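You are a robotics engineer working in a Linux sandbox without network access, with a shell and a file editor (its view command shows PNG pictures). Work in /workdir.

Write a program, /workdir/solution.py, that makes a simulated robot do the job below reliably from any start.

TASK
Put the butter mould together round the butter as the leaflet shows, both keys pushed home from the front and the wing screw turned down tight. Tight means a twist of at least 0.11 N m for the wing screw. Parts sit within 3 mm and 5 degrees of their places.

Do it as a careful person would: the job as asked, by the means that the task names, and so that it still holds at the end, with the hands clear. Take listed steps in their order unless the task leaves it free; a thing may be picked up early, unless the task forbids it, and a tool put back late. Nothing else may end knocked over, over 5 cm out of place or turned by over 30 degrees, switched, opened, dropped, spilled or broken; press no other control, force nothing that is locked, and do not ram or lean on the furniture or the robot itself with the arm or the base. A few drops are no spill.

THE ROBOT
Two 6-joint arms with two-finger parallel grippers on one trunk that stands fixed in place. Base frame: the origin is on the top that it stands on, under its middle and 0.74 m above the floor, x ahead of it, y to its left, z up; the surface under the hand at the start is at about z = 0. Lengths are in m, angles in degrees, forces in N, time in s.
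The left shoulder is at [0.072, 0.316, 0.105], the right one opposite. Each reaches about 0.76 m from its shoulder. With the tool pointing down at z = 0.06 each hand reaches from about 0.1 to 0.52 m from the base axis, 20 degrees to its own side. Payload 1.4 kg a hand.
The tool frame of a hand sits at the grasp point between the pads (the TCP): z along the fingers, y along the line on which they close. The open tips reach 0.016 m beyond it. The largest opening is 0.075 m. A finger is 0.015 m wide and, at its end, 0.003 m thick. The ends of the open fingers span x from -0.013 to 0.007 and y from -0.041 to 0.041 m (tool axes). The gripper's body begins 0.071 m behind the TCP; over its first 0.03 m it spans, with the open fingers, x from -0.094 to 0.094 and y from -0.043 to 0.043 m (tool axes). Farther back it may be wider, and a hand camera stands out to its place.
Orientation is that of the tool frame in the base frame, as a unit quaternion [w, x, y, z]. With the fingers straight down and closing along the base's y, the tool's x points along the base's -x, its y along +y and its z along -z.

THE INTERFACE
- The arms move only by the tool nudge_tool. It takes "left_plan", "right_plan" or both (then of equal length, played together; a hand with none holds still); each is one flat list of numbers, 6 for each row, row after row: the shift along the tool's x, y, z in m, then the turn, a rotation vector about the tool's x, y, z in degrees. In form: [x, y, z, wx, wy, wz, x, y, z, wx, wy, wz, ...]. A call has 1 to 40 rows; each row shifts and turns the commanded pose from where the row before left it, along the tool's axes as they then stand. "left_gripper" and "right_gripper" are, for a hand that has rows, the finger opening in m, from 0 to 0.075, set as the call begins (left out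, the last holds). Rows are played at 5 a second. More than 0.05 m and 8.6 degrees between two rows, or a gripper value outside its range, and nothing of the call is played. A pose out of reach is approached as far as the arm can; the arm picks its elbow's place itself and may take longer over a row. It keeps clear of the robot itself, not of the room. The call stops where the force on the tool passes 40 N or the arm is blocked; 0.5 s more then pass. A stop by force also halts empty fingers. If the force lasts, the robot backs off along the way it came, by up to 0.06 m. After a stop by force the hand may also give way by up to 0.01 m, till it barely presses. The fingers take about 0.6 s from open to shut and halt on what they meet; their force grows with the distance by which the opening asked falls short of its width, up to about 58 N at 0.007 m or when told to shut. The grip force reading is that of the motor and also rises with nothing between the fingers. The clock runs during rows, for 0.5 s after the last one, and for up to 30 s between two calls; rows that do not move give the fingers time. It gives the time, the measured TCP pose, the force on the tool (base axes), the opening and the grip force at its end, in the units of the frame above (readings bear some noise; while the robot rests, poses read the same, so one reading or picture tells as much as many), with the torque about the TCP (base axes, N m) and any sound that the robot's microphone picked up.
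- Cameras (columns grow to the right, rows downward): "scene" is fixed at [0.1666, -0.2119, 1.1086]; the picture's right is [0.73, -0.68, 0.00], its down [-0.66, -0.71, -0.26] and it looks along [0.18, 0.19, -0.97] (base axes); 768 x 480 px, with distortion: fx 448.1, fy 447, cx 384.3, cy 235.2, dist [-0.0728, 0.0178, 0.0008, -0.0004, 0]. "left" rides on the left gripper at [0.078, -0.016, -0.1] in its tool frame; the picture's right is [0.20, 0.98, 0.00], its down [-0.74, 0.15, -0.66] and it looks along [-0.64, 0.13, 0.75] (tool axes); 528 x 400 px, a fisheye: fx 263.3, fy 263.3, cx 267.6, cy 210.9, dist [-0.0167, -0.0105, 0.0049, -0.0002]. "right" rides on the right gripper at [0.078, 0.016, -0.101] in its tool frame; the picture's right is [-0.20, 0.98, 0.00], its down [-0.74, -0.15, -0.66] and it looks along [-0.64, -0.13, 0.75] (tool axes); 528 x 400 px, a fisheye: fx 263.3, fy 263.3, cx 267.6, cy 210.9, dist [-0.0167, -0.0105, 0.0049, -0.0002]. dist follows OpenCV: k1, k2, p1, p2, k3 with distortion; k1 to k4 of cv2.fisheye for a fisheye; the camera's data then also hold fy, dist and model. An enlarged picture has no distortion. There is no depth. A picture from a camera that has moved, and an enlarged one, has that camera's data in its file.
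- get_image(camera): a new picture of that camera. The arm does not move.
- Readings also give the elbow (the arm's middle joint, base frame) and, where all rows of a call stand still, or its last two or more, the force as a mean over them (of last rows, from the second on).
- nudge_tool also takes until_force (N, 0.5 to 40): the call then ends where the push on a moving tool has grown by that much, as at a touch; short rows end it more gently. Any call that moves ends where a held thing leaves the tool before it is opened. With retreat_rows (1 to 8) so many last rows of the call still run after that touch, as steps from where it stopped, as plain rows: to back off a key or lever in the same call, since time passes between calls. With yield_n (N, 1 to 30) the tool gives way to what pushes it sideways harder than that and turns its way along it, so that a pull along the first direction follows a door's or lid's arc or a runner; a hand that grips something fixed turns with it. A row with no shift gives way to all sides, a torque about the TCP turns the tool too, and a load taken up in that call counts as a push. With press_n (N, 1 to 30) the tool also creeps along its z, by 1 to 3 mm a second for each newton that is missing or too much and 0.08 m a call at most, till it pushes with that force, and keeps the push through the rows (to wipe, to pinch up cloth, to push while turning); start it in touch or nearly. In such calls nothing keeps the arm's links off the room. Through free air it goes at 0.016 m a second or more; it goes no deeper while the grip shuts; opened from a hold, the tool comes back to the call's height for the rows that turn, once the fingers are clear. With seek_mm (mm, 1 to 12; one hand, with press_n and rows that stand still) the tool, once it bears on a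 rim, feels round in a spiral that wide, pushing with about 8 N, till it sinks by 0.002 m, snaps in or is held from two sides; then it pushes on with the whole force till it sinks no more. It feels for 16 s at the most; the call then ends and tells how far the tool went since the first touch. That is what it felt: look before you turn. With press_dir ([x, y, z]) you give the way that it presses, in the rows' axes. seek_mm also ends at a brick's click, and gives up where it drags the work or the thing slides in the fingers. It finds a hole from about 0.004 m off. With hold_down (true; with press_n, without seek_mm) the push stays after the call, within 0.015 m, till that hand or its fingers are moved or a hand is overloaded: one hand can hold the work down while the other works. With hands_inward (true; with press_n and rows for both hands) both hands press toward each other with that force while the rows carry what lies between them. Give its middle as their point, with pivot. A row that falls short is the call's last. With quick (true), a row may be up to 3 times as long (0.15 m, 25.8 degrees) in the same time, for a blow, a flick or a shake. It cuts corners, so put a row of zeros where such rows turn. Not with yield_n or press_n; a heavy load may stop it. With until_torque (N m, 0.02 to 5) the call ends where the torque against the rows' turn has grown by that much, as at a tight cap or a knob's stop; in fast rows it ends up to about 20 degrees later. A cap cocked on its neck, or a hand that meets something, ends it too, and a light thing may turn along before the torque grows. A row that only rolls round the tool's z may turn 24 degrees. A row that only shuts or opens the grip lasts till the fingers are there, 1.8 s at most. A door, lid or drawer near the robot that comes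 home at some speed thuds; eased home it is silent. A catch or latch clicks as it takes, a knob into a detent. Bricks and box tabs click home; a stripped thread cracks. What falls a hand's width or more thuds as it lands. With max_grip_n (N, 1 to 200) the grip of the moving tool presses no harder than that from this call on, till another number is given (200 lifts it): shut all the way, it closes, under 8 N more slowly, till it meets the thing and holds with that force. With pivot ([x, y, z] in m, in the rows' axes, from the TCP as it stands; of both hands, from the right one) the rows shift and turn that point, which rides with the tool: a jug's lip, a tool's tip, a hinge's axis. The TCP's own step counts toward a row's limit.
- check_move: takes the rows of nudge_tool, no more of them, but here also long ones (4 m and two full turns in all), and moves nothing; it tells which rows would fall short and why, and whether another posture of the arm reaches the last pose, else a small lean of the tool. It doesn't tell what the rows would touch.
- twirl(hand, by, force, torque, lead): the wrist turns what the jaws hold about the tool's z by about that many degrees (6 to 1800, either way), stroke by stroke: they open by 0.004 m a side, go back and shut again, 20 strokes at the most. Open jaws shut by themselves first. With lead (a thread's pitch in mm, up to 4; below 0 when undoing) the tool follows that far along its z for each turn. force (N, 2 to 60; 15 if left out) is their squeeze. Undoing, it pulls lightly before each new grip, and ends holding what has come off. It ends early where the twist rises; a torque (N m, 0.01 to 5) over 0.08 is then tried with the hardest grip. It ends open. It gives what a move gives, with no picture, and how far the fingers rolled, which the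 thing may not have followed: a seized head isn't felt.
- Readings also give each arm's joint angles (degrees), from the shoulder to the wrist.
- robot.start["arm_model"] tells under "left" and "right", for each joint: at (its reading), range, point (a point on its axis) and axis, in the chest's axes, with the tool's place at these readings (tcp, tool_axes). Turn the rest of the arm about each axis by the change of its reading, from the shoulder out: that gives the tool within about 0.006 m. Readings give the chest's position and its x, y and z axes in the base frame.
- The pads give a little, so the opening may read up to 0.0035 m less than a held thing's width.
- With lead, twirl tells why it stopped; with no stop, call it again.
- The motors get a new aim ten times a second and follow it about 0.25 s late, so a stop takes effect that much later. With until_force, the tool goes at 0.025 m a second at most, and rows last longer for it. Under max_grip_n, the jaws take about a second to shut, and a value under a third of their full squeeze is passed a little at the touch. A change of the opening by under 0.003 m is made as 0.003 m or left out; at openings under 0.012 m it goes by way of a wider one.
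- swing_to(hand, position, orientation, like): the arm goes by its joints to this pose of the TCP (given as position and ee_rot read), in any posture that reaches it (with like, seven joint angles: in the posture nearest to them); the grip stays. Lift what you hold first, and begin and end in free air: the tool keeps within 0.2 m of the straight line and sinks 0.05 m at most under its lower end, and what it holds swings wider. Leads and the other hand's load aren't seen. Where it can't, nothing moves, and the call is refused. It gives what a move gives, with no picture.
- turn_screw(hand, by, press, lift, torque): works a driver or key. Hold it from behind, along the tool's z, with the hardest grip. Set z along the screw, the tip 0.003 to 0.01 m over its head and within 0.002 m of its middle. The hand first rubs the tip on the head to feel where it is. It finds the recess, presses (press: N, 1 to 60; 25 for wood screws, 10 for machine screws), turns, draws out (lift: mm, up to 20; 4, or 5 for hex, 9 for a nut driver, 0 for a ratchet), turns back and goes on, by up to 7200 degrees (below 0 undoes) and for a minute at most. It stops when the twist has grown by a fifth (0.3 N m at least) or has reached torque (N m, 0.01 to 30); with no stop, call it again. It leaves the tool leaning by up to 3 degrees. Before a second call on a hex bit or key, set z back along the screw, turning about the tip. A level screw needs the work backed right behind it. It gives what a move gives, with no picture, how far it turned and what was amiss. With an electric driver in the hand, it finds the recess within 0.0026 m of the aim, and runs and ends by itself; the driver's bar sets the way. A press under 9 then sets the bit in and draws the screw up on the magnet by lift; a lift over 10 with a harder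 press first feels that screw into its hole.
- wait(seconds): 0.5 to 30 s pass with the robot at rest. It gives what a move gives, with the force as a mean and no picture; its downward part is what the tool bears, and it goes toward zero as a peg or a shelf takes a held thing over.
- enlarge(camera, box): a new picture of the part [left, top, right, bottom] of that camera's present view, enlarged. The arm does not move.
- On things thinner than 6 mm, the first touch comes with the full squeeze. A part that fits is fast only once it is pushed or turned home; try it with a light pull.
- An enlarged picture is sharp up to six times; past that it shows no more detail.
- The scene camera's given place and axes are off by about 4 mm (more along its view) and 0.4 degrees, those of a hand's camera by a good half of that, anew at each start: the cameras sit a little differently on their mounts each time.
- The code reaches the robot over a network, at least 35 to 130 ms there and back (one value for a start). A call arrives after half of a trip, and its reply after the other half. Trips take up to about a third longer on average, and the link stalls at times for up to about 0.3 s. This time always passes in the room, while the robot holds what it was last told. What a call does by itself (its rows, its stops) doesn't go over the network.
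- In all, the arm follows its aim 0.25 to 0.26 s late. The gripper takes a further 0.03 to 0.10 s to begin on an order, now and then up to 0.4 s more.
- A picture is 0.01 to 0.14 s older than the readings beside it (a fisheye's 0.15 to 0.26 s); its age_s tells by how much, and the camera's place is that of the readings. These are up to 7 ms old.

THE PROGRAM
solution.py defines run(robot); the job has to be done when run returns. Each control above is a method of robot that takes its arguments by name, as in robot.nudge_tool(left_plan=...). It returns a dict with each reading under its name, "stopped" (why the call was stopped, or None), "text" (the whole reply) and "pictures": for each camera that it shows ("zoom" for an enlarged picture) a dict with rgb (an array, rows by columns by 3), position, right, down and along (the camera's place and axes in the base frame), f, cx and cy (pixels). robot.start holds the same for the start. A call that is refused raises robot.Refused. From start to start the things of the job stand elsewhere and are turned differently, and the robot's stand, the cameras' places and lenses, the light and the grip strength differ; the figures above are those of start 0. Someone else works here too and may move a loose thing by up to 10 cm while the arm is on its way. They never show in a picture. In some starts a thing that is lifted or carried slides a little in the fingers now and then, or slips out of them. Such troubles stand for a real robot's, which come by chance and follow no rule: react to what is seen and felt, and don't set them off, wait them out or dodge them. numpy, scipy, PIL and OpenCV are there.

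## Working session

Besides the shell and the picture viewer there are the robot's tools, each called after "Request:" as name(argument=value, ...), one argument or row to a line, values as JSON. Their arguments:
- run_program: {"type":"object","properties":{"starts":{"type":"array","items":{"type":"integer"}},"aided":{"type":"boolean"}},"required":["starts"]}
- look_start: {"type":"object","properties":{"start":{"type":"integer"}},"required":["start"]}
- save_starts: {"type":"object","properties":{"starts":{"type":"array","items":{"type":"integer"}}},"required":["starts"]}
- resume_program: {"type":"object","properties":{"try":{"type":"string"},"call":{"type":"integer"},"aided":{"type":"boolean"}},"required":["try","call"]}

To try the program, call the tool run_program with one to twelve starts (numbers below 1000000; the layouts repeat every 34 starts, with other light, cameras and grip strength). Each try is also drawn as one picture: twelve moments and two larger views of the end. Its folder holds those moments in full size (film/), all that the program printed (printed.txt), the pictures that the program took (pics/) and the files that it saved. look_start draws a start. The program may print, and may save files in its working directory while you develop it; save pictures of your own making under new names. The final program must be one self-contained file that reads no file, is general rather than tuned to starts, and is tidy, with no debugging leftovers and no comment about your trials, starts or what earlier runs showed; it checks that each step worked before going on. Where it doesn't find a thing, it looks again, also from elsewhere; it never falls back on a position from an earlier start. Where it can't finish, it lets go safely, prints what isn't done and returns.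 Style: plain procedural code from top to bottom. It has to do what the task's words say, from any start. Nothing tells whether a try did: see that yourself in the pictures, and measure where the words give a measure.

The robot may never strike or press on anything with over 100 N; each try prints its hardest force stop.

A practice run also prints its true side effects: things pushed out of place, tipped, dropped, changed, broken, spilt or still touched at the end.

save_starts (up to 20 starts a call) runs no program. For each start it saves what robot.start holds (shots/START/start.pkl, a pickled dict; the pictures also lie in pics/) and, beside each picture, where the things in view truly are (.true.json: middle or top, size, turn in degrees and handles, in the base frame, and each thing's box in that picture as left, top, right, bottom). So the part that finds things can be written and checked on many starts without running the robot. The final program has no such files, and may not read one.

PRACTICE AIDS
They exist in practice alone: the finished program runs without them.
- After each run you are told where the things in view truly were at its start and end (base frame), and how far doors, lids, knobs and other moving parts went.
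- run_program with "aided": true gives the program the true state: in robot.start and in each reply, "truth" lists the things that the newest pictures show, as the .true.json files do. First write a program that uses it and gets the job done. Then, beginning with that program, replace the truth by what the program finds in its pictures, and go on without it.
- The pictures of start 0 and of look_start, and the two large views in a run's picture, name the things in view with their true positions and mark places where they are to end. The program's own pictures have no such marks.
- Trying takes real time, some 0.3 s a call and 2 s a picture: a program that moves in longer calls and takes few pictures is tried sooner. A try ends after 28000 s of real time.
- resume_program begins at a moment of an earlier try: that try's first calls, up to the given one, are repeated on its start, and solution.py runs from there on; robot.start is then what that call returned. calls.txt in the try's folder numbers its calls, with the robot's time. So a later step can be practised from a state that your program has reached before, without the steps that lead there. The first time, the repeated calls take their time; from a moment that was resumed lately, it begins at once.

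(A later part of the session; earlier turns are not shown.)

```bash
cd /workdir && ls s w && wc -l s/*.py
```

```text
s:
a_geo.py
b_shapes.py
c_vision.py
d_find.py
e_clear.py
f_arm.py
g_survey.py
h_look.py
i_plan.py
j_moves.py
k_recover.py
y_run.py
z_log.py

w:
a.png
b.png
bundle.pkl
bundle.py
bundle2.pkl
cj.py
dims.py
dv.py
e1.py
e2.py
e3.py
e4.py
e5.py
ed.py
env.py
exp1.py
exp2.py
exp3.py
init005.pkl
k0.py
kin0.py
lay.py
o1
o2
probe2.pkl
show.py
show2.py
t.py
t1.py
t10.py
t11.py
t12.py
t13.py
t14.py
t15.py
t16.py
t2.py
t20.py
t21.py
t22.py
t23.py
t24.py
t25.py
t26.py
t27.py
t28.py
t29.py
t3.py
t30.py
t31.py
t4.py
t5.py
t6.py
t7.py
t8.py
t9.py
ut.py
v0.py
v1.py
x1.py
x2.py
x3.py
x4.py
x5.py
x6.py
z2.png
z3.png
z4.png
z5.png
   133 s/a_geo.py
   167 s/b_shapes.py
   221 s/c_vision.py
   128 s/d_find.py
   135 s/e_clear.py
   203 s/f_arm.py
   150 s/g_survey.py
    79 s/h_look.py
   236 s/i_plan.py
   343 s/j_moves.py
   104 s/k_recover.py
    40 s/y_run.py
   104 s/z_log.py
  2043 total
```

```bash
cd /workdir && cat s/a_geo.py s/b_shapes.py
```

```text
import cv2
import numpy as np
from scipy.optimize import least_squares
from scipy.sparse import coo_matrix
from scipy.sparse.csgraph import dijkstra
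from scipy.spatial.transform import Rotation

DEG = np.pi / 180
MM = 0.001


# ---------------------------------------------------------------- poses (4 x 4 matrices, or stacks of them)

def shift(x=0.0, y=0.0, z=0.0):
    T = np.zeros(np.broadcast(x, y, z).shape + (4, 4)) + np.eye(4)
    T[..., 0, 3], T[..., 1, 3], T[..., 2, 3] = x, y, z
    return T


def turn(axis, angle):
    i, j = {'x': (1, 2), 'y': (2, 0), 'z': (0, 1)}[axis]
    c, s = np.cos(angle), np.sin(angle)
    T = np.zeros(np.shape(angle) + (4, 4)) + np.eye(4)
    T[..., i, i], T[..., i, j], T[..., j, i], T[..., j, j] = c, -s, s, c
    return T


def flat(x, y, yaw):
    return shift(x, y) @ turn('z', yaw)


def skew(v):
    return np.array([[0, -v[2], v[1]], [v[2], 0, -v[0]], [-v[1], v[0], 0]])


def screw_motion(twist):
    """The pose that a twist (three shifts, three turns) leads to."""
    angle, W = max(norm(twist[3:]), 1e-6), skew(twist[3:])
    a, b, c = np.sin(angle) / angle, (1 - np.cos(angle)) / angle**2, (angle - np.sin(angle)) / angle**3
    T = shift(*(np.eye(3) + b * W + c * W @ W) @ twist[:3])
    T[:3, :3] += a * W + b * W @ W
    return T


def step_of(T):
    """The shift and the rotation vector of a pose."""
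    return np.r_[T[:3, 3], Rotation.from_matrix(T[:3, :3]).as_rotvec()]


def inv(T):
    return np.linalg.inv(T)


def apply(T, points):
    return points @ np.swapaxes(T[..., :3, :3], -1, -2) + (T[..., None, :3, 3] if T.ndim > 2 else T[:3, 3])


def norm(v):
    return np.linalg.norm(v, axis=-1)


def unit(v):
    return np.asarray(v, float) / (norm(v)[..., None] + 1e-12)


def yaw_of(T):
    return np.arctan2(T[..., 1, 0], T[..., 0, 0])


def level(pose):
    return flat(pose[0, 3], pose[1, 3], yaw_of(pose))


def wrap(angle):
    return (angle + np.pi) % (2 * np.pi) - np.pi


def grid(*axes):
    return [a.ravel() for a in np.meshgrid(*axes, indexing='ij')]


# ---------------------------------------------------------------- the arms' kinematics

SIDE = {'left': 1.0, 'right': -1.0}
OTHER = {'left': 'right', 'right': 'left'}
ROOT = {hand: np.array([0.06, 0.3 * side, 0.105]) for hand, side in SIDE.items()}
LOW = np.array([-140, -86, -68, -88, -88, -118]) * DEG
HIGH = np.array([140, 116, 85, 88, 88, 118]) * DEG
FLANGE = shift(0.1663, 0, -0.044) @ turn('y', np.pi / 2)


def links(hand, q):
    """The frames of the six joints and, last, of the tool."""
    q = np.moveaxis(q, -1, 0)
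    frames = [shift(*ROOT[hand]) @ turn('z', q[0])]
    for step, axis, angle in (((0.02, 0, 0), 'y', q[1]), ((0, 0, 0.264), 'y', q[2]), ((0.245, 0, 0.06), 'y', q[3]),
                              ((0.074, 0, 0), 'z', -q[4]), ((0, 0, 0), 'x', q[5])):
        frames.append(frames[-1] @ shift(*step) @ turn(axis, angle))
    return frames + [frames[-1] @ FLANGE]


def forward(hand, q):
    return links(hand, q)[-1]


def joints_for(hand, T):
    """The joint angles for a pose of the tool, not minding their ranges; nan where it is too far."""
    x, y, z = T[..., :3, 0], T[..., :3, 1], T[..., :3, 2]
    wrist = T[..., :3, 3] - 0.1663 * z - 0.044 * x - ROOT[hand]
    q1 = np.arctan2(wrist[..., 1], wrist[..., 0])
    c, s = np.cos(q1), np.sin(q1)
    pitch = np.arctan2(-z[..., 2], z[..., 0] * c + z[..., 1] * s)
    q5 = np.arcsin(np.clip(z[..., 0] * s - z[..., 1] * c, -1, 1))
    up = np.stack([c * np.sin(pitch), s * np.sin(pitch), np.cos(pitch)], -1)
    q6 = np.arctan2((y * up).sum(-1), -(x * up).sum(-1))
    out, high = norm(wrist[..., :2]) - 0.02 - 0.074 * np.cos(pitch), wrist[..., 2] + 0.074 * np.sin(pitch)
    a, b, d = 0.264, np.hypot(0.245, 0.06), np.hypot(out, high)
    d = np.where((d > 0.1) & (d < a + b - 0.0001), d, np.nan)
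    q2 = np.arctan2(out, high) - np.arccos((a * a + d * d - b * b) / (2 * a * d))
    q3 = np.arccos((d * d - a * a - b * b) / (2 * a * b)) - np.arctan2(0.245, 0.06)
    return np.stack([q1, q2, q3, pitch - q2 - q3, q5, q6], -1)


def leeway(q):
    """How far the joints are from the nearest end of their ranges."""
    return np.nan_to_num(np.minimum(q - LOW, HIGH - q).min(-1), nan=-1.0)


def joint_twists(hand, q):
    """The twist of each joint in the base frame, as columns."""
    frames = links(hand, q)[:6]
    axes = np.array([sign * F[:3, k] for F, k, sign in zip(frames, (2, 1, 1, 1, 2, 0), (1, 1, 1, 1, -1, 1))])
    return np.c_[np.cross([F[:3, 3] for F in frames], axes), axes].T


# ---------------------------------------------------------------- the things' shapes, made of prisms (sizes in mm)

PRISM_AXES = {'z': np.eye(3), 'y': np.array([[1, 0, 0], [0, 0, -1], [0, 1, 0.0]]), 'x': np.array([[0, 0, 1], [1, 0, 0], [0, 1, 0.0]])}


def rect(width, height, radius=0.0, at=(0, 0)):
    points = []
    for quarter, (i, j) in enumerate(((1, 1), (-1, 1), (-1, -1), (1, -1))):
        for a in (quarter + (np.linspace(0, 1, 5) if radius else np.zeros(1))) * np.pi / 2:
            points.append((i * (width / 2 - radius) + radius * np.cos(a), j * (height / 2 - radius) + radius * np.sin(a)))
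    return np.add(points, at)


def disc(radius, at=(0, 0), corners=24):
    a = np.arange(corners) * 2 * np.pi / corners
    return radius * np.c_[np.cos(a), np.sin(a)] + at


def mirrored(half):
    return np.vstack([half, np.array(half)[::-1] * (-1, 1)])


def prism(outline, low, high, axis='z', holes=(), bevel=0.0):
    loops = [np.array(outline) * MM] + [np.array(hole)[::-1] * MM for hole in holes]
    a, R = np.vstack(loops), PRISM_AXES[axis]
    corners = np.vstack([np.c_[loops[0], np.full(len(loops[0]), z * MM)] for z in (low, high)]) @ R.T
    return dict(R=R, loops=loops, a=a, b=np.vstack([np.roll(loop, -1, 0) for loop in loops]), bevel=bevel * MM,
                low=np.append(a.min(0), low * MM), high=np.append(a.max(0), high * MM), corners=corners)


def placed(prisms, T):
    """The prisms, taken to this pose."""
    found = []
    for pr in prisms:
        R = T[:3, :3] @ pr['R']
        at = T[:3, 3] @ R
        found.append(dict(pr, R=R, loops=[loop + at[:2] for loop in pr['loops']], a=pr['a'] + at[:2], b=pr['b'] + at[:2],
                          low=pr['low'] + at, high=pr['high'] + at, corners=apply(T, pr['corners'])))
    return found


def in_outline(pr, xy):
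    a, b, y = pr['a'], pr['b'], xy[:, 1:2]
    crossing = a[:, 0] + (y - a[:, 1]) * (b[:, 0] - a[:, 0]) / (b[:, 1] - a[:, 1] + 1e-15)
    return (((a[:, 1] > y) != (b[:, 1] > y)) & (xy[:, :1] < crossing)).sum(1) % 2 == 1


def inside(prisms, points):
    hit = np.zeros(len(points), bool)
    for pr in prisms:
        local = points @ pr['R']
        i = np.flatnonzero(np.all((local > pr['low']) & (local < pr['high']), 1) & ~hit)
        hit[i] = in_outline(pr, local[i, :2])
    return hit


def hidden(prisms, points, eye):
    """Whether the prisms block the sight from each point to the eye."""
    hit = np.zeros(len(points), bool)
    for pr in prisms:
        local, ray = points @ pr['R'], (eye - points) @ pr['R'] + 1e-12
        t0, t1 = (pr['low'] - local) / ray, (pr['high'] - local) / ray
        near, far = np.maximum(np.minimum(t0, t1).max(1), 0), np.minimum(np.maximum(t0, t1).min(1), 1)
        i = np.flatnonzero((near < far) & ~hit)
        if len(i):
            p, v = local[i, :2] + ray[i, :2] * near[i, None], ray[i, :2] * (far - near)[i, None]
            e, w = pr['b'] - pr['a'], pr['a'] - p[:, None]
            det = v[:, :1] * e[:, 1] - v[:, 1:] * e[:, 0] + 1e-18
            s, u = (w[..., 0] * e[:, 1] - w[..., 1] * e[:, 0]) / det, (w[..., 0] * v[:, 1:] - w[..., 1] * v[:, :1]) / det
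            hit[i] = ((s > 0) & (s < 1) & (u >= 0) & (u <= 1)).any(1) | in_outline(pr, p + v / 2)
    return hit


def edge_samples(prisms, spacing):
    """Points along the body's edges, with their direction and the normals of the two faces that meet there."""
    rows, up = [], np.array([0, 0, 1.0])
    for pr in prisms:
        low, high = up * pr['low'][2], up * pr['high'][2]
        for k, loop in enumerate(pr['loops']):
            corners = np.c_[loop, np.zeros(len(loop))]
            normals = unit(np.cross(np.roll(corners, -1, 0) - corners, up))
            bevel = 0 if k else pr['bevel']
            for a, b, n, before in zip(corners, np.roll(corners, -1, 0), normals, np.roll(normals, 1, 0)):
                for p, q, n1, n2, r in ((a + low, b + low, n, -up, bevel), (a + high, b + high, n, up, bevel),
                                        (a + low, a + high, before, n, bevel * (np.cross(before, n)[2] > 0))):
                    count = max(1, int(norm(q - p) / spacing))
                    along = p + (q - p) * (np.arange(count)[:, None] + 0.5) / count
                    rest = np.r_[pr['R'] @ unit(q - p), pr['R'] @ n1, pr['R'] @ n2, r, n1 @ n2 > 0.86]
                    rows.append(np.c_[along @ pr['R'].T, np.tile(rest, (count, 1))])
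    E = np.vstack(rows)
    round_edge = [E[:, 6:9] * np.cos(a) + np.cross(E[:, 3:6], E[:, 6:9]) * np.sin(a) for a in (np.arange(16) + 0.5) * np.pi / 8]
    solid = np.array([inside(prisms, E[:, :3] + 0.3 * MM * r) for r in round_edge])
    filled, outward = solid.sum(0), unit(-sum(r * s[:, None] for r, s in zip(round_edge, solid)))
    keep = (filled < 15) & ((filled != 8) | (E[:, 13] > 0))
    E, filled = E[keep], filled[keep]
    return dict(points=E[:, :3], along=E[:, 3:6], n1=E[:, 6:9], n2=E[:, 9:12], bevel=E[:, 12] * (filled <= 8), smooth=E[:, 13] > 0, outward=outward[keep])


def wire(corners):
    """Edge samples along a line, such as a printed one or an outline that is always seen from the same side."""
    corners = np.array(corners) * MM
    points = np.vstack([np.linspace(a, b, int(norm(b - a) / (0.5 * MM)), endpoint=False) for a, b in zip(corners, corners[1:])])
    normals = np.tile((0, 0, 1.0), (len(points), 1))
    return dict(points=points, along=unit(np.diff(points, axis=0, append=corners[-1:])), n1=normals, n2=normals, outward=normals,
                bevel=np.zeros(len(points)), smooth=np.zeros(len(points), bool))


def shape(colour, prisms, spacing=1.5 * MM, printed=()):
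    """A body, with the outlines of what is printed on its top; these count only in close pictures."""
    corners = np.vstack([pr['corners'] for pr in prisms])
    low, high = corners.min(0), corners.max(0)
    body = np.random.default_rng(0).uniform(low + MM, high - MM, (1500, 3))
    lines = [edge_samples(prisms, spacing)] + [wire([(x, y, high[2] / MM) for x, y in np.vstack([loop, loop[0]])]) for loop in printed]
    edges = {key: np.concatenate([line[key] for line in lines]) for key in lines[0]}
    return dict(edges, printed=np.arange(len(edges['points'])) >= len(lines[0]['points']), colour=colour, prisms=prisms, corners=corners,
                low=low, high=high, body=body[inside(prisms, body)][:48])


def base_prisms():
    grooves = [rect(151.3, 11.16, at=(0, y)) for y in (-32.03, 32.03)]
    prisms = [prism(rect(250, 140, 8.3), 0, 23.3, bevel=3.3), prism(rect(250, 140, 8.3), 23.3, 31.9, holes=grooves)]
    for side in (-1, 1):
        tenon = mirrored([(10, 115.9), (10, 153.1), (7.8, 156.5)]) + (100 * side, 0)
        prisms += [prism(rect(23.9, 31.7, at=(100 * side, 0)), 31.9, 115.9, bevel=0.7),
                   prism(tenon, -6.95, 6.95, 'y', [rect(8.4, 11.5, at=(100 * side, 137.65))], 0.7),
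                   prism(disc(3.9, (30 * side, 0), 16), 31.9, 37.5), prism(disc(2.4, (30 * side, 0), 16), 37.5, 39.4)]
    return prisms


BOARDS = {kind: [prism(mirrored(half), -5, 5, 'y', bevel=0.55)] for kind, half in (
    ('side', [(75, 0), (75, 64), (62.6, 64), (60.8, 60.8), (60.8, 35.5), (49.3, 35.5), (49.3, 60.8), (47.5, 64)]),
    ('end', [(24.6, 0), (26.4, 3.2), (26.4, 28.75), (37.7, 28.75), (37.7, 3.2), (39.5, 0), (52, 0), (52, 56)]))}
RACK_SLOTS = (('end', -81.4, 107.2), ('end', -41.4, 107.2), ('side', -1.3, 153.4), ('side', 38.7, 153.4))
RACK = [prism(rect(180, 207, 6.1), 0, 5, bevel=1.5),
        prism(rect(180, 207, 6.1), 5, 18.9, holes=[rect(length, 12.65, at=(0, y)) for _, y, length in RACK_SLOTS], bevel=0.2)]
SHAPES = {
    'base': shape('wood', base_prisms()),
    'bar': shape('wood', [prism(rect(248, 54, 6.5), 0, 16, holes=[rect(21.25, 15.17, at=(x, 0)) for x in (-100, 100)] + [disc(8.6)], bevel=0.5)]),
    'side': shape('wood', BOARDS['side']),
    'end': shape('wood', BOARDS['end']),
    'key': shape('walnut', [prism(rect(14, 20, at=(0, -16.5)), 0, 18, bevel=2.4), prism(mirrored([(3.45, -6.5), (3.45, 18.5), (1.85, 26.5)]), 0, 9, bevel=0.5)], MM),
    'press': shape('wood', [prism(rect(98, 52), 0, 10.1, bevel=1), prism(disc(12.9), 10.1, 34, bevel=1)]),
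    'pattern': shape('walnut', [prism(rect(98, 52), 0, 12, bevel=1)], printed=[rect(90.4, 45.1), rect(87.6, 42.4)] + [disc(3.95, at, 16) for at in disc(11.5, corners=8)]),
    'butter': shape('butter', [prism(rect(95, 50), 0, 32, bevel=3.2)]),
    'screw': shape('walnut', [prism(rect(50, 24, 7.2, (0, 42)), -7, 7, 'y', bevel=1.6), prism(disc(13), 21.7, 30), prism(disc(7.6), 0, 21.7)], MM),
    'slab': shape('white', [prism(rect(130, 80), 0, 5, bevel=1)]),
    'rack': shape('wood', RACK),
    'full rack': shape('wood', RACK + [placed(BOARDS[kind], shift(0, y * MM, 5 * MM))[0] for kind, y, _ in RACK_SLOTS]),
    'leaflet': shape('white', [prism([(-96.5, 0), (-85, 0), (53, 263), (50, 265)], -210, 210, 'x')], 5 * MM),
}


FINGER = dict(wire([(6.3, 17.2, -35.2), (6.2, 7.2, -11.2), (6.2, 2.3, 16.1), (5.2, 0, 15.8), (-5.2, 0, 15.8), (-17, 0, 2.7), (-30.2, 0, -16.2)]),
              colour='robot', printed=np.False_)


def gripper_prisms(gap):
    """The fingers and the gripper's body in the tool frame, a little large: they hide things from the hand's camera."""
    half = gap / MM / 2 - 0.5
    prisms = [prism(rect(104, 24, at=(-43, -78)), -46, 46, 'y')]
    for side in (-1, 1):
        wedge = np.array([(half, 17), (half, -70), (half + 25, -70), (half + 25, -48), (half + 9, -11), (half + 4, 17)]) * (side, 1)
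        prisms += [prism(wedge[::side], -5, 7.5, 'x'),
                   prism([(7, 17), (-6, 17), (-18, 3), (-52, -35), (-96, -51), (-96, -70), (7, -70)], *sorted((side * half, side * (half + 4))), 'y')]
    return prisms
```

```bash
cd /workdir && cat s/c_vision.py s/d_find.py
```

```text
# ---------------------------------------------------------------- pictures: lens, colours, edges

COLOURS = {  # log red/green, log green/blue and log brightness, each against the table's: mean and spread
    'table': ((0.0, 0.0, -0.1), (0.07, 0.07, 0.45)),
    'wood': ((0.42, 0.52, 0.25), (0.10, 0.11, 0.40)),
    'walnut': ((0.46, 0.38, -0.50), (0.12, 0.11, 0.30)),
    'butter': ((0.29, 0.70, 0.60), (0.07, 0.11, 0.25)),
    'white': ((0.20, 0.20, 0.55), (0.07, 0.08, 0.25)),
    'robot': ((0.19, 0.17, -0.75), (0.07, 0.07, 0.35)),
}


def lens(view, X):
    """The pixels of points in the camera's frame."""
    if view.get('model') == 'fisheye':
        r = np.hypot(X[..., 0], X[..., 1]) + 1e-9
        angle = np.minimum(np.arctan2(r, X[..., 2]), 1.4)
        scale = angle * np.polyval(np.r_[view['dist'][::-1], 1], angle * angle) / r
        x, y = scale * X[..., 0], scale * X[..., 1]
    else:
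        z = np.maximum(X[..., 2], MM)
        x, y = X[..., 0] / z, X[..., 1] / z
        if 'dist' in view:
            k1, k2, p1, p2, k3 = view['dist']
            r2 = np.minimum(x * x + y * y, 2.0)
            scale = 1 + r2 * (k1 + r2 * (k2 + r2 * k3))
            x, y = x * scale + 2 * p1 * x * y + p2 * (r2 + 2 * x * x), y * scale + p1 * (r2 + 2 * y * y) + 2 * p2 * x * y
    return np.stack([view['f'] * x + view['cx'] - 0.5, view.get('fy', view['f']) * y + view['cy'] - 0.5], -1)


def pixels(view, points):
    return lens(view, apply(inv(view['pose']), points))


def in_picture(view, uv, border=4):
    height, width = view['rgb'].shape[:2]
    ok = (uv[..., 0] > border) & (uv[..., 0] < width - 1 - border) & (uv[..., 1] > border) & (uv[..., 1] < height - 1 - border)
    return ok & (norm(uv - (view['cx'], view['cy'])) < 275 - border) if view.get('model') == 'fisheye' else ok


def lookup(image, uv):
    """The picture's values at these pixels, zero outside it."""
    u, v = (uv[..., 0] + 0.5).astype(int), (uv[..., 1] + 0.5).astype(int)
    height, width = image.shape[:2]
    return image[np.clip(v, 0, height - 1), np.clip(u, 0, width - 1)] * ((u >= 0) & (u < width) & (v >= 0) & (v < height))


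def tone(view):
    if 'tone' not in view:
        view['tone'] = cv2.GaussianBlur(np.log(view['rgb'].astype(np.float32) + 14), (0, 0), 0.8)
    return view['tone']


def yellowness(view):
    """A picture in which butter stands out from all else, whatever the shadows."""
    if 'yellowness' not in view:
        view['yellowness'] = tone(view) @ np.float32([-1.5, 3, -1.5])
    return view['yellowness']


def colours(view):
    """For each material, how likely each pixel shows it."""
    if 'colours' not in view:
        wide = tone(view.get('whole', view))[::3, ::3].reshape(-1, 3)
        bluish = wide[(wide[:, 2] - wide[:, 0] > 0.15) & (wide[:, 1] > 3.8)]
        red, green, blue = cv2.split(tone(view) - (np.median(bluish, 0) if len(bluish) > 300 else np.float32([4.4, 4.6, 4.8])))
        features = red - green, green - blue, green
        cost = np.array([sum(((f - m) / s)**2 for f, m, s in zip(features, *model)) for model in COLOURS.values()])
        likely = (1 + cost / 4)**-3.5
        view['colours'] = dict(zip(COLOURS, likely / likely.sum(0)))
    return view['colours']


def edge_maps(view, blur):
    """For twelve directions, how near each pixel is to an edge across that direction."""
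    if blur not in view:
        smooth = cv2.GaussianBlur(tone(view), (0, 0), 1.0)
        gx, gy = cv2.Sobel(smooth, cv2.CV_32F, 1, 0) / 4, cv2.Sobel(smooth, cv2.CV_32F, 0, 1) / 4
        xx, xy, yy = (cv2.transform(g, np.ones((1, 3))) for g in (gx * gx, gx * gy, gy * gy))
        power, angle = (xx + yy) / (xx + yy + 0.06**2), np.arctan2(2 * xy, xx - yy)
        reach = cv2.getStructuringElement(cv2.MORPH_ELLIPSE, (blur, blur))
        maps = [cv2.dilate(np.uint8(255 * power * np.exp(4 * np.cos(angle - k * np.pi / 6) - 4)), reach) for k in range(12)]
        view[blur] = np.array([cv2.GaussianBlur(m, (0, 0), 0.5 + blur / 3) for m in maps])
    return view[blur]


def edge_support(view, uv, normals, blur):
    maps = edge_maps(view, blur)
    k = np.round(np.arctan2(normals[:, 1], normals[:, 0]) * 12 / np.pi).astype(int) % 12
    u, v = (uv[..., 0] + 0.5).astype(int), (uv[..., 1] + 0.5).astype(int)
    return maps[k, np.clip(v, 0, maps.shape[1] - 1), np.clip(u, 0, maps.shape[2] - 1)] / 255


def edges_across(image, uv, normals, reach):
    """The places and strengths of the four strongest edges along each normal."""
    s = np.arange(-reach - 2, reach + 3, dtype=np.float32)
    profile = 0
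    for aside in (-2, 0, 2):
        xy = np.float32(uv[:, None] + normals[:, None] * s[:, None] + aside * (normals[:, ::-1] * (1, -1))[:, None])
        profile = profile + cv2.remap(image, xy[..., 0], xy[..., 1], cv2.INTER_LINEAR, borderMode=cv2.BORDER_REPLICATE) / 3
    slope = norm(np.atleast_3d(profile[:, 2:] - profile[:, :-2]))
    a, b, c = slope[:, :-2], slope[:, 1:-1], slope[:, 2:]
    peaks, places = np.where((b >= a) & (b > c), b, 0), s[2:-2] + 0.5 * (a - c) / np.minimum(a - 2 * b + c, -1e-6)
    best = np.argsort(-peaks, 1)[:, :4]
    return np.take_along_axis(places, best, 1), np.take_along_axis(peaks, best, 1)


# ---------------------------------------------------------------- fitting the shapes to pictures

def covers(view, scene):
    """All that can hide something in this picture, as prisms with their pose."""
    found = [(SHAPES[thing['kind']]['prisms'], thing['pose']) for thing in scene]
    return found + ([(view['gripper'], view['pose'] @ inv(view['mount']))] if 'gripper' in view else [])


def in_sight(view, points, scene, owner=None):
    """Which points the camera sees; a point that is sunk a little in another thing than its owner still counts."""
    free, eye = in_picture(view, pixels(view, points)), view['pose'][:3, 3]
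    for prisms, T in covers(view, scene):
        if free.any():
            lead = 0 if owner and T is owner['pose'] else 4 * MM
            free[free] = ~hidden(prisms, apply(inv(T), points[free] + lead * unit(eye - points[free])), apply(inv(T), eye))
    return free


def outline(view, thing, scene, spacing):
    """The thing's edges as the picture should show them: pixels, normals, and how a twist moves them."""
    body, T, C = SHAPES.get(thing['kind'], FINGER), thing['pose'], view['pose']
    to_eye = apply(inv(T), C[:3, 3]) - body['points']
    rim = ((body['n1'] * to_eye).sum(1) > 0) != ((body['n2'] * to_eye).sum(1) > 0)
    middle, across = body['n1'] + body['n2'], np.cross(body['along'], to_eye)
    facing = unit(np.where(rim[:, None], across * np.sign((across * middle).sum(1))[:, None], middle))
    rounded = body['points'] + body['bevel'][:, None] * (facing - middle / (1 + (body['n1'] * body['n2']).sum(1))[:, None])
    points = apply(T, rounded * (1, thing.get('squeezed', 1), 1))
    uv = pixels(view, points)
    tangent = pixels(view, points + 1.5 * MM * body['along'] @ T[:3, :3].T) - uv
    spaced = np.diff(np.floor(np.cumsum(np.minimum(norm(tangent) / spacing, 1))), prepend=0) > 0
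    too_fine = body['printed'] & (view['f'] * MM < 2.5 * norm(to_eye))
    i = np.flatnonzero(spaced & (rim | ~(body['smooth'] | (body['colour'] == 'butter'))) & ~too_fine & in_picture(view, uv))
    i = i[in_sight(view, apply(T, body['points'][i] + 0.2 * MM * body['outward'][i]), scene, thing)]
    points, uv = points[i], uv[i]
    slope = np.stack([pixels(view, points + 1e-5 * e) - uv for e in np.eye(3)], -1) / 1e-5
    return dict(view=view, thing=thing, uv=uv, normals=unit(tangent[i, ::-1] * (-1, 1)), scale=view['f'] / norm(points - C[:3, 3]),
                motion=np.concatenate([slope, np.cross(points[:, None], slope)], -1))


def freedom(T, shifts, turns):
    """Twists, as columns, for shifts (mm) along and turns (degrees) about the axes of T."""
    spread = np.r_[np.multiply(shifts, MM), np.multiply(turns, DEG)]
    R = T[:3, :3]
    return (np.block([[R, skew(T[:3, 3]) @ R], [np.zeros((3, 3)), R]]) * spread)[:, spread > 0]


def sliding(thing, shifts, turns):
    return freedom(shift(*thing['pose'][:3, 3]), (shifts, shifts, 0), (0, 0, turns))


def together(items, twists):
    return [(item, twists) for item in items]


def fit(views, fitted, scene, doubts, blurs=(), tolerances=(3, 1.5, 0.8, 0.5)):
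    """Moves cameras and things till the edges of the fitted things match the pictures.

    Each doubt is a list of (view or thing, twists of one standard deviation), moved by the same unknowns. With blurs a
    random search comes first. Each fitted thing gets a 'match'; the unknowns are returned, doubt by doubt."""
    ends = np.cumsum([doubt[0][1].shape[1] for doubt in doubts])
    items = {id(item): item for item in views + fitted + [item for doubt in doubts for item, _ in doubt]}
    moves = {key: np.zeros((6, ends[-1])) for key in items}
    for doubt, end in zip(doubts, ends):
        for item, twists in doubt:
            moves[id(item)][:, end - twists.shape[1]:end] += twists
    x = np.zeros(ends[-1])
    for tolerance in ([None] if blurs else []) + list(tolerances):
        terms = [outline(view, thing, scene, 5 if tolerance else 9) for view in views for thing in fitted]
        terms = [term for term in terms if len(term['uv']) > 3]
        for term in terms:
            term['slope'] = term['motion'] @ (moves[id(term['thing'])] - moves[id(term['view'])])
        step = refining_step(terms, x, tolerance) if tolerance or not terms else searching_step(terms, len(x), blurs)
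        x += step
        for key, item in items.items():
            item['pose'] = screw_motion(moves[key] @ step) @ item['pose']
    for thing in fitted:
        weights = np.concatenate([term['weight'] for term in terms if term['thing'] is thing] + [np.zeros(5)])
        thing['match'], thing['edges'] = weights.mean(), len(weights) - 5
    return np.split(x, ends[:-1])


def searching_step(terms, unknowns, blurs):
    rng = np.random.default_rng(0)
    slopes = np.concatenate([term['slope'].reshape(-1, unknowns) for term in terms])
    strength, directions = np.linalg.eigh(slopes.T @ slopes / len(slopes))
    tries = rng.normal(size=(900, unknowns)) * (np.arange(900) > 0)[:, None]
    for blur in blurs:
        score = sum(edge_support(t['view'], t['uv'] + np.moveaxis(t['slope'] @ tries.T, 2, 0), t['normals'], blur).sum(1) for t in terms)
        best = tries[np.argsort(0.004 * (tries**2).sum(1) - score / (len(slopes) / 2))[:30]]
        jitter = np.minimum(0.5, 0.25 * blur / np.sqrt(np.abs(strength) + 1e-9))
        tries = np.repeat(best, 30, 0) + (rng.normal(size=tries.shape) * jitter) @ directions.T
        tries[::30] = best
    return best[0]


def refining_step(terms, x, tolerance):
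    for term in terms:
        image = yellowness(term['view']) if term['thing']['kind'] == 'butter' else tone(term['view'])
        term['places'], term['powers'] = edges_across(image, term['uv'], term['normals'], int(3 * tolerance + 3))
        term['rate'] = np.einsum('ni,nip->np', term['normals'], term['slope'])
    step = np.zeros(len(x))
    for _ in range(6):
        H, g = np.eye(len(x)), -(x + step)
        for term in terms:
            spread = np.hypot(min(tolerance, term['thing'].get('leash', tolerance)), 0.15 * MM * term['scale'])
            misses = term['places'] - (term['rate'] @ step)[:, None]
            good = term['powers']**2 / (term['powers']**2 + 0.06**2) * np.exp(-0.5 * (misses / (1.5 * spread[:, None]))**2)
            term['weight'] = good.max(1)
            weighted = term['rate'].T * term['weight'] / (3 * spread)**2
            H, g = H + weighted @ term['rate'], g + weighted @ misses[np.arange(len(good)), good.argmax(1)]
        step = step + np.linalg.solve(H, g)
    return step


# ---------------------------------------------------------------- finding things on the table

CELL = 0.005
CELLS = np.stack(np.meshgrid(np.arange(-0.1, 0.85, CELL), np.arange(-0.85, 0.9, CELL), [0.0]), -1)[:, :, 0]
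TABLE = {'inland': np.where(CELLS[..., 0] > 0, 1.0, 0.0)}
UPRIGHT = np.eye(4)


def on_map(chart, points):
    return lookup(chart, (points[..., :2] - CELLS[0, 0, :2]) / CELL)


def resting(kind, attitude):
    """The pose of a thing that lies on the table in this attitude, with its middle over the origin."""
    corners = apply(attitude, SHAPES[kind]['corners'])
    low, high = corners.min(0), corners.max(0)
    return shift(-(low[0] + high[0]) / 2, -(low[1] + high[1]) / 2, SHAPES['slab']['high'][2] * (kind == 'butter') - low[2]) @ attitude


def middle_of(thing):
    body = SHAPES[thing['kind']]
    return apply(thing['pose'], (body['low'] + body['high']) / 2)


def unexplained(view, scene):
    """How much each pixel may show something new: not the robot, and none of the known things."""
    mask = np.ones(view['rgb'].shape[:2], np.float32)
    for thing in scene:
        for pr in SHAPES[thing['kind']]['prisms']:
            cv2.fillConvexPoly(mask, cv2.convexHull(np.int32(np.clip(pixels(view, apply(thing['pose'], pr['corners'])), -5000, 5000) + 0.5)), 0)
    return mask * (1 - colours(view)['robot'])


def colour_evidence(kind, views, scene):
    """For each picture three maps: usable pixels, those of the thing's colour, and those of the ground round it."""
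    own, maps = SHAPES[kind]['colour'], []
    for view in views:
        c, usable = colours(view), unexplained(view, scene)
        like = c[own] + {'wood': 0.6 * c['walnut'], 'walnut': 0.4 * c['wood'], 'butter': 0.2 * c['wood'], 'white': 0.3 * c['wood']}[own]
        maps.append((usable, usable * like, usable * (c['table'] + c['white'] * (own != 'white'))))
    return maps


def colour_score(views, maps, poses, body, ring):
    """How well the colours speak for a thing at each of these poses; a picture that shows otherwise counts against it."""
    score = np.zeros(len(poses))
    for view, (usable, own, ground) in zip(views, maps):
        near = np.flatnonzero(in_picture(view, pixels(view, poses[:, :3, 3]), -20))
        uv = lens(view, np.float32(apply(inv(view['pose']) @ poses[near], np.vstack([body, ring]))))
        on, round_it = uv[:, :len(body)], uv[:, len(body):]
        a, b = lookup(usable, on).mean(1), lookup(usable, round_it).mean(1)
        score[near] += np.minimum(a, b) * (2 * lookup(own, on).mean(1) * lookup(ground, round_it).mean(1) / (a * b + 0.01) - 0.5)
    return score


def candidates(kind, views, scene, attitude, near, count):
    """The places and turns at which the colours speak most for the thing."""
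    rest, maps = resting(kind, attitude), colour_evidence(kind, views, scene)
    corners, body = apply(rest, SHAPES[kind]['corners']), apply(rest, SHAPES[kind]['body'][:30])
    half = corners.max(0)[:2]
    pitch = np.clip(half.min() / 3.5, 4 * MM, 20 * MM)
    ring = np.c_[np.vstack([rect(*(2 * half + 2.5 * pitch)) * (u, v) for u, v in ((1, 1), (1, 0.35), (0.65, 1), (0.2, 1))]), np.zeros(16)]
    x, y = grid(np.arange(0.03, 0.8, pitch), np.arange(-0.8, 0.8, pitch))
    places = np.c_[x, y, np.full(len(x), body[:, 2].mean())]
    free = distance(obstacles([thing for thing in scene if {thing['kind'], kind} != {'butter', 'slab'}]), places) > 0.012
    places = places[free & (on_map(TABLE['inland'], places) > 0.01) & (True if near is None else norm(places[:, :2] - near[:2]) < near[2])]
    seen = [[lookup(m, pixels(view, places)) for m in three[:2]] for view, three in zip(views, maps)]
    usable, own = np.sum(seen, 0)
    places = places[np.argsort(0.5 * usable - own)[:min(400, np.sum(own > 0.25 * usable + 0.1))]]
    yaws = np.linspace(-np.pi, np.pi, int(np.clip(5 * half.max() / pitch, 20, 48)), endpoint=False)
    i, yaw = grid(np.arange(len(places)), yaws)
    poses = flat(places[i, 0], places[i, 1], yaw)
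    score, found = colour_score(views, maps, poses, body, ring), []
    while len(found) < count and len(score) and score.max() > 0:
        k = score.argmax()
        found.append(dict(kind=kind, pose=poses[k] @ rest, colour=score[k], pitch=pitch, turn=yaws[1] - yaws[0]))
        score[(norm(poses[:, :2, 3] - poses[k, :2, 3]) < 1.5 * half.min() + pitch) & (np.abs(wrap(yaw - yaw[k])) < 0.6)] = 0
    return found


def clearest(views, thing, scene, count):
    """The pictures that show most of the thing."""
    sizes = np.array([len(outline(view, thing, scene + [thing], 9)['uv']) for view in views])
    return [views[k] for k in np.argsort(-sizes)[:count] if sizes[k] > 5]


def find(kind, views, scene, attitudes=(UPRIGHT,), near=None, count=4, lean=0.0):
    """The thing of this kind that fits the pictures best, beside those of the scene; None if there is none."""
    found = [thing for attitude in attitudes for thing in candidates(kind, views, scene, attitude, near, count)]
    best, top = None, max([thing['colour'] for thing in found], default=0)
    for thing in found:
        chosen = clearest(views, thing, scene, 3) if thing['colour'] > 0.55 * top else []
        if chosen:
            step = thing['pitch'] / MM
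            doubt = freedom(shift(*thing['pose'][:3, 3]), (step, step, 4 * lean), (lean, lean, 0.7 * thing['turn'] / DEG))
            fit(chosen, [thing], scene + [thing], [[(thing, doubt)]], (9, 5, 3), (2, 1.2))
            thing['score'] = thing['match'] + 0.25 * thing['colour'] / top
            if thing['match'] > 0.3 and (best is None or thing['score'] > best['score']):
                best = thing
    return best


def spot(kind, views, scene, attitudes=(UPRIGHT,), near=None):
    """Searches all the pictures together and, if that leaves a doubt, each by itself; None where nothing fits well."""
    thing = find(kind, views, scene, attitudes, near)
    if thing and thing['match'] > 0.75:
        return thing
    found = [thing] + [find(kind, [view], scene, attitudes, near) for view in views]
    return max((thing for thing in found if thing and thing['match'] > 0.6 and thing['colour'] > 0.4), key=lambda thing: thing['match'], default=None)


def chart_table(views):
    """Charts how far each spot lies inside the table's edge, and returns the leaflet, whose foot covers a strip of it."""
    seen = [pixels(view, CELLS) for view in views]
    blue = np.max([lookup(colours(view)['table'], uv) * in_picture(view, uv) for view, uv in zip(views, seen)], 0) > 0.7
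    count, labels, stats, _ = cv2.connectedComponentsWithStats(cv2.morphologyEx(np.uint8(blue), cv2.MORPH_OPEN, np.ones((3, 3))))
    top = np.zeros(blue.shape, np.uint8)
    cv2.fillConvexPoly(top, cv2.convexHull(cv2.findNonZero(np.uint8(labels == 1 + stats[1:, cv2.CC_STAT_AREA].argmax()))), 1)
    TABLE['inland'] = cv2.distanceTransform(top, cv2.DIST_L2, 3) * CELL
    along, deep = grid(np.linspace(-200, 200, 17), (-88, -70))
    strips = [np.c_[along, deep], np.c_[along, -193 - deep]] + [np.c_[np.full(3, end), (-88, -75, -62)] for end in (-222, 222)]
    x, y, yaw = grid(np.arange(0.45, 0.85, 0.008), np.arange(-0.6, 0.6, 0.015), np.arange(-115, -64, 4) * DEG)
    poses = flat(x, y, yaw)
    foot, front, left, right = (on_map(blue, apply(poses, np.c_[strip, 0 * strip[:, 0]] * MM)).mean(1) for strip in strips)
    score = front - foot + 0.25 * (left + right)
    return dict(kind='leaflet', pose=poses[score.argmax()])
```

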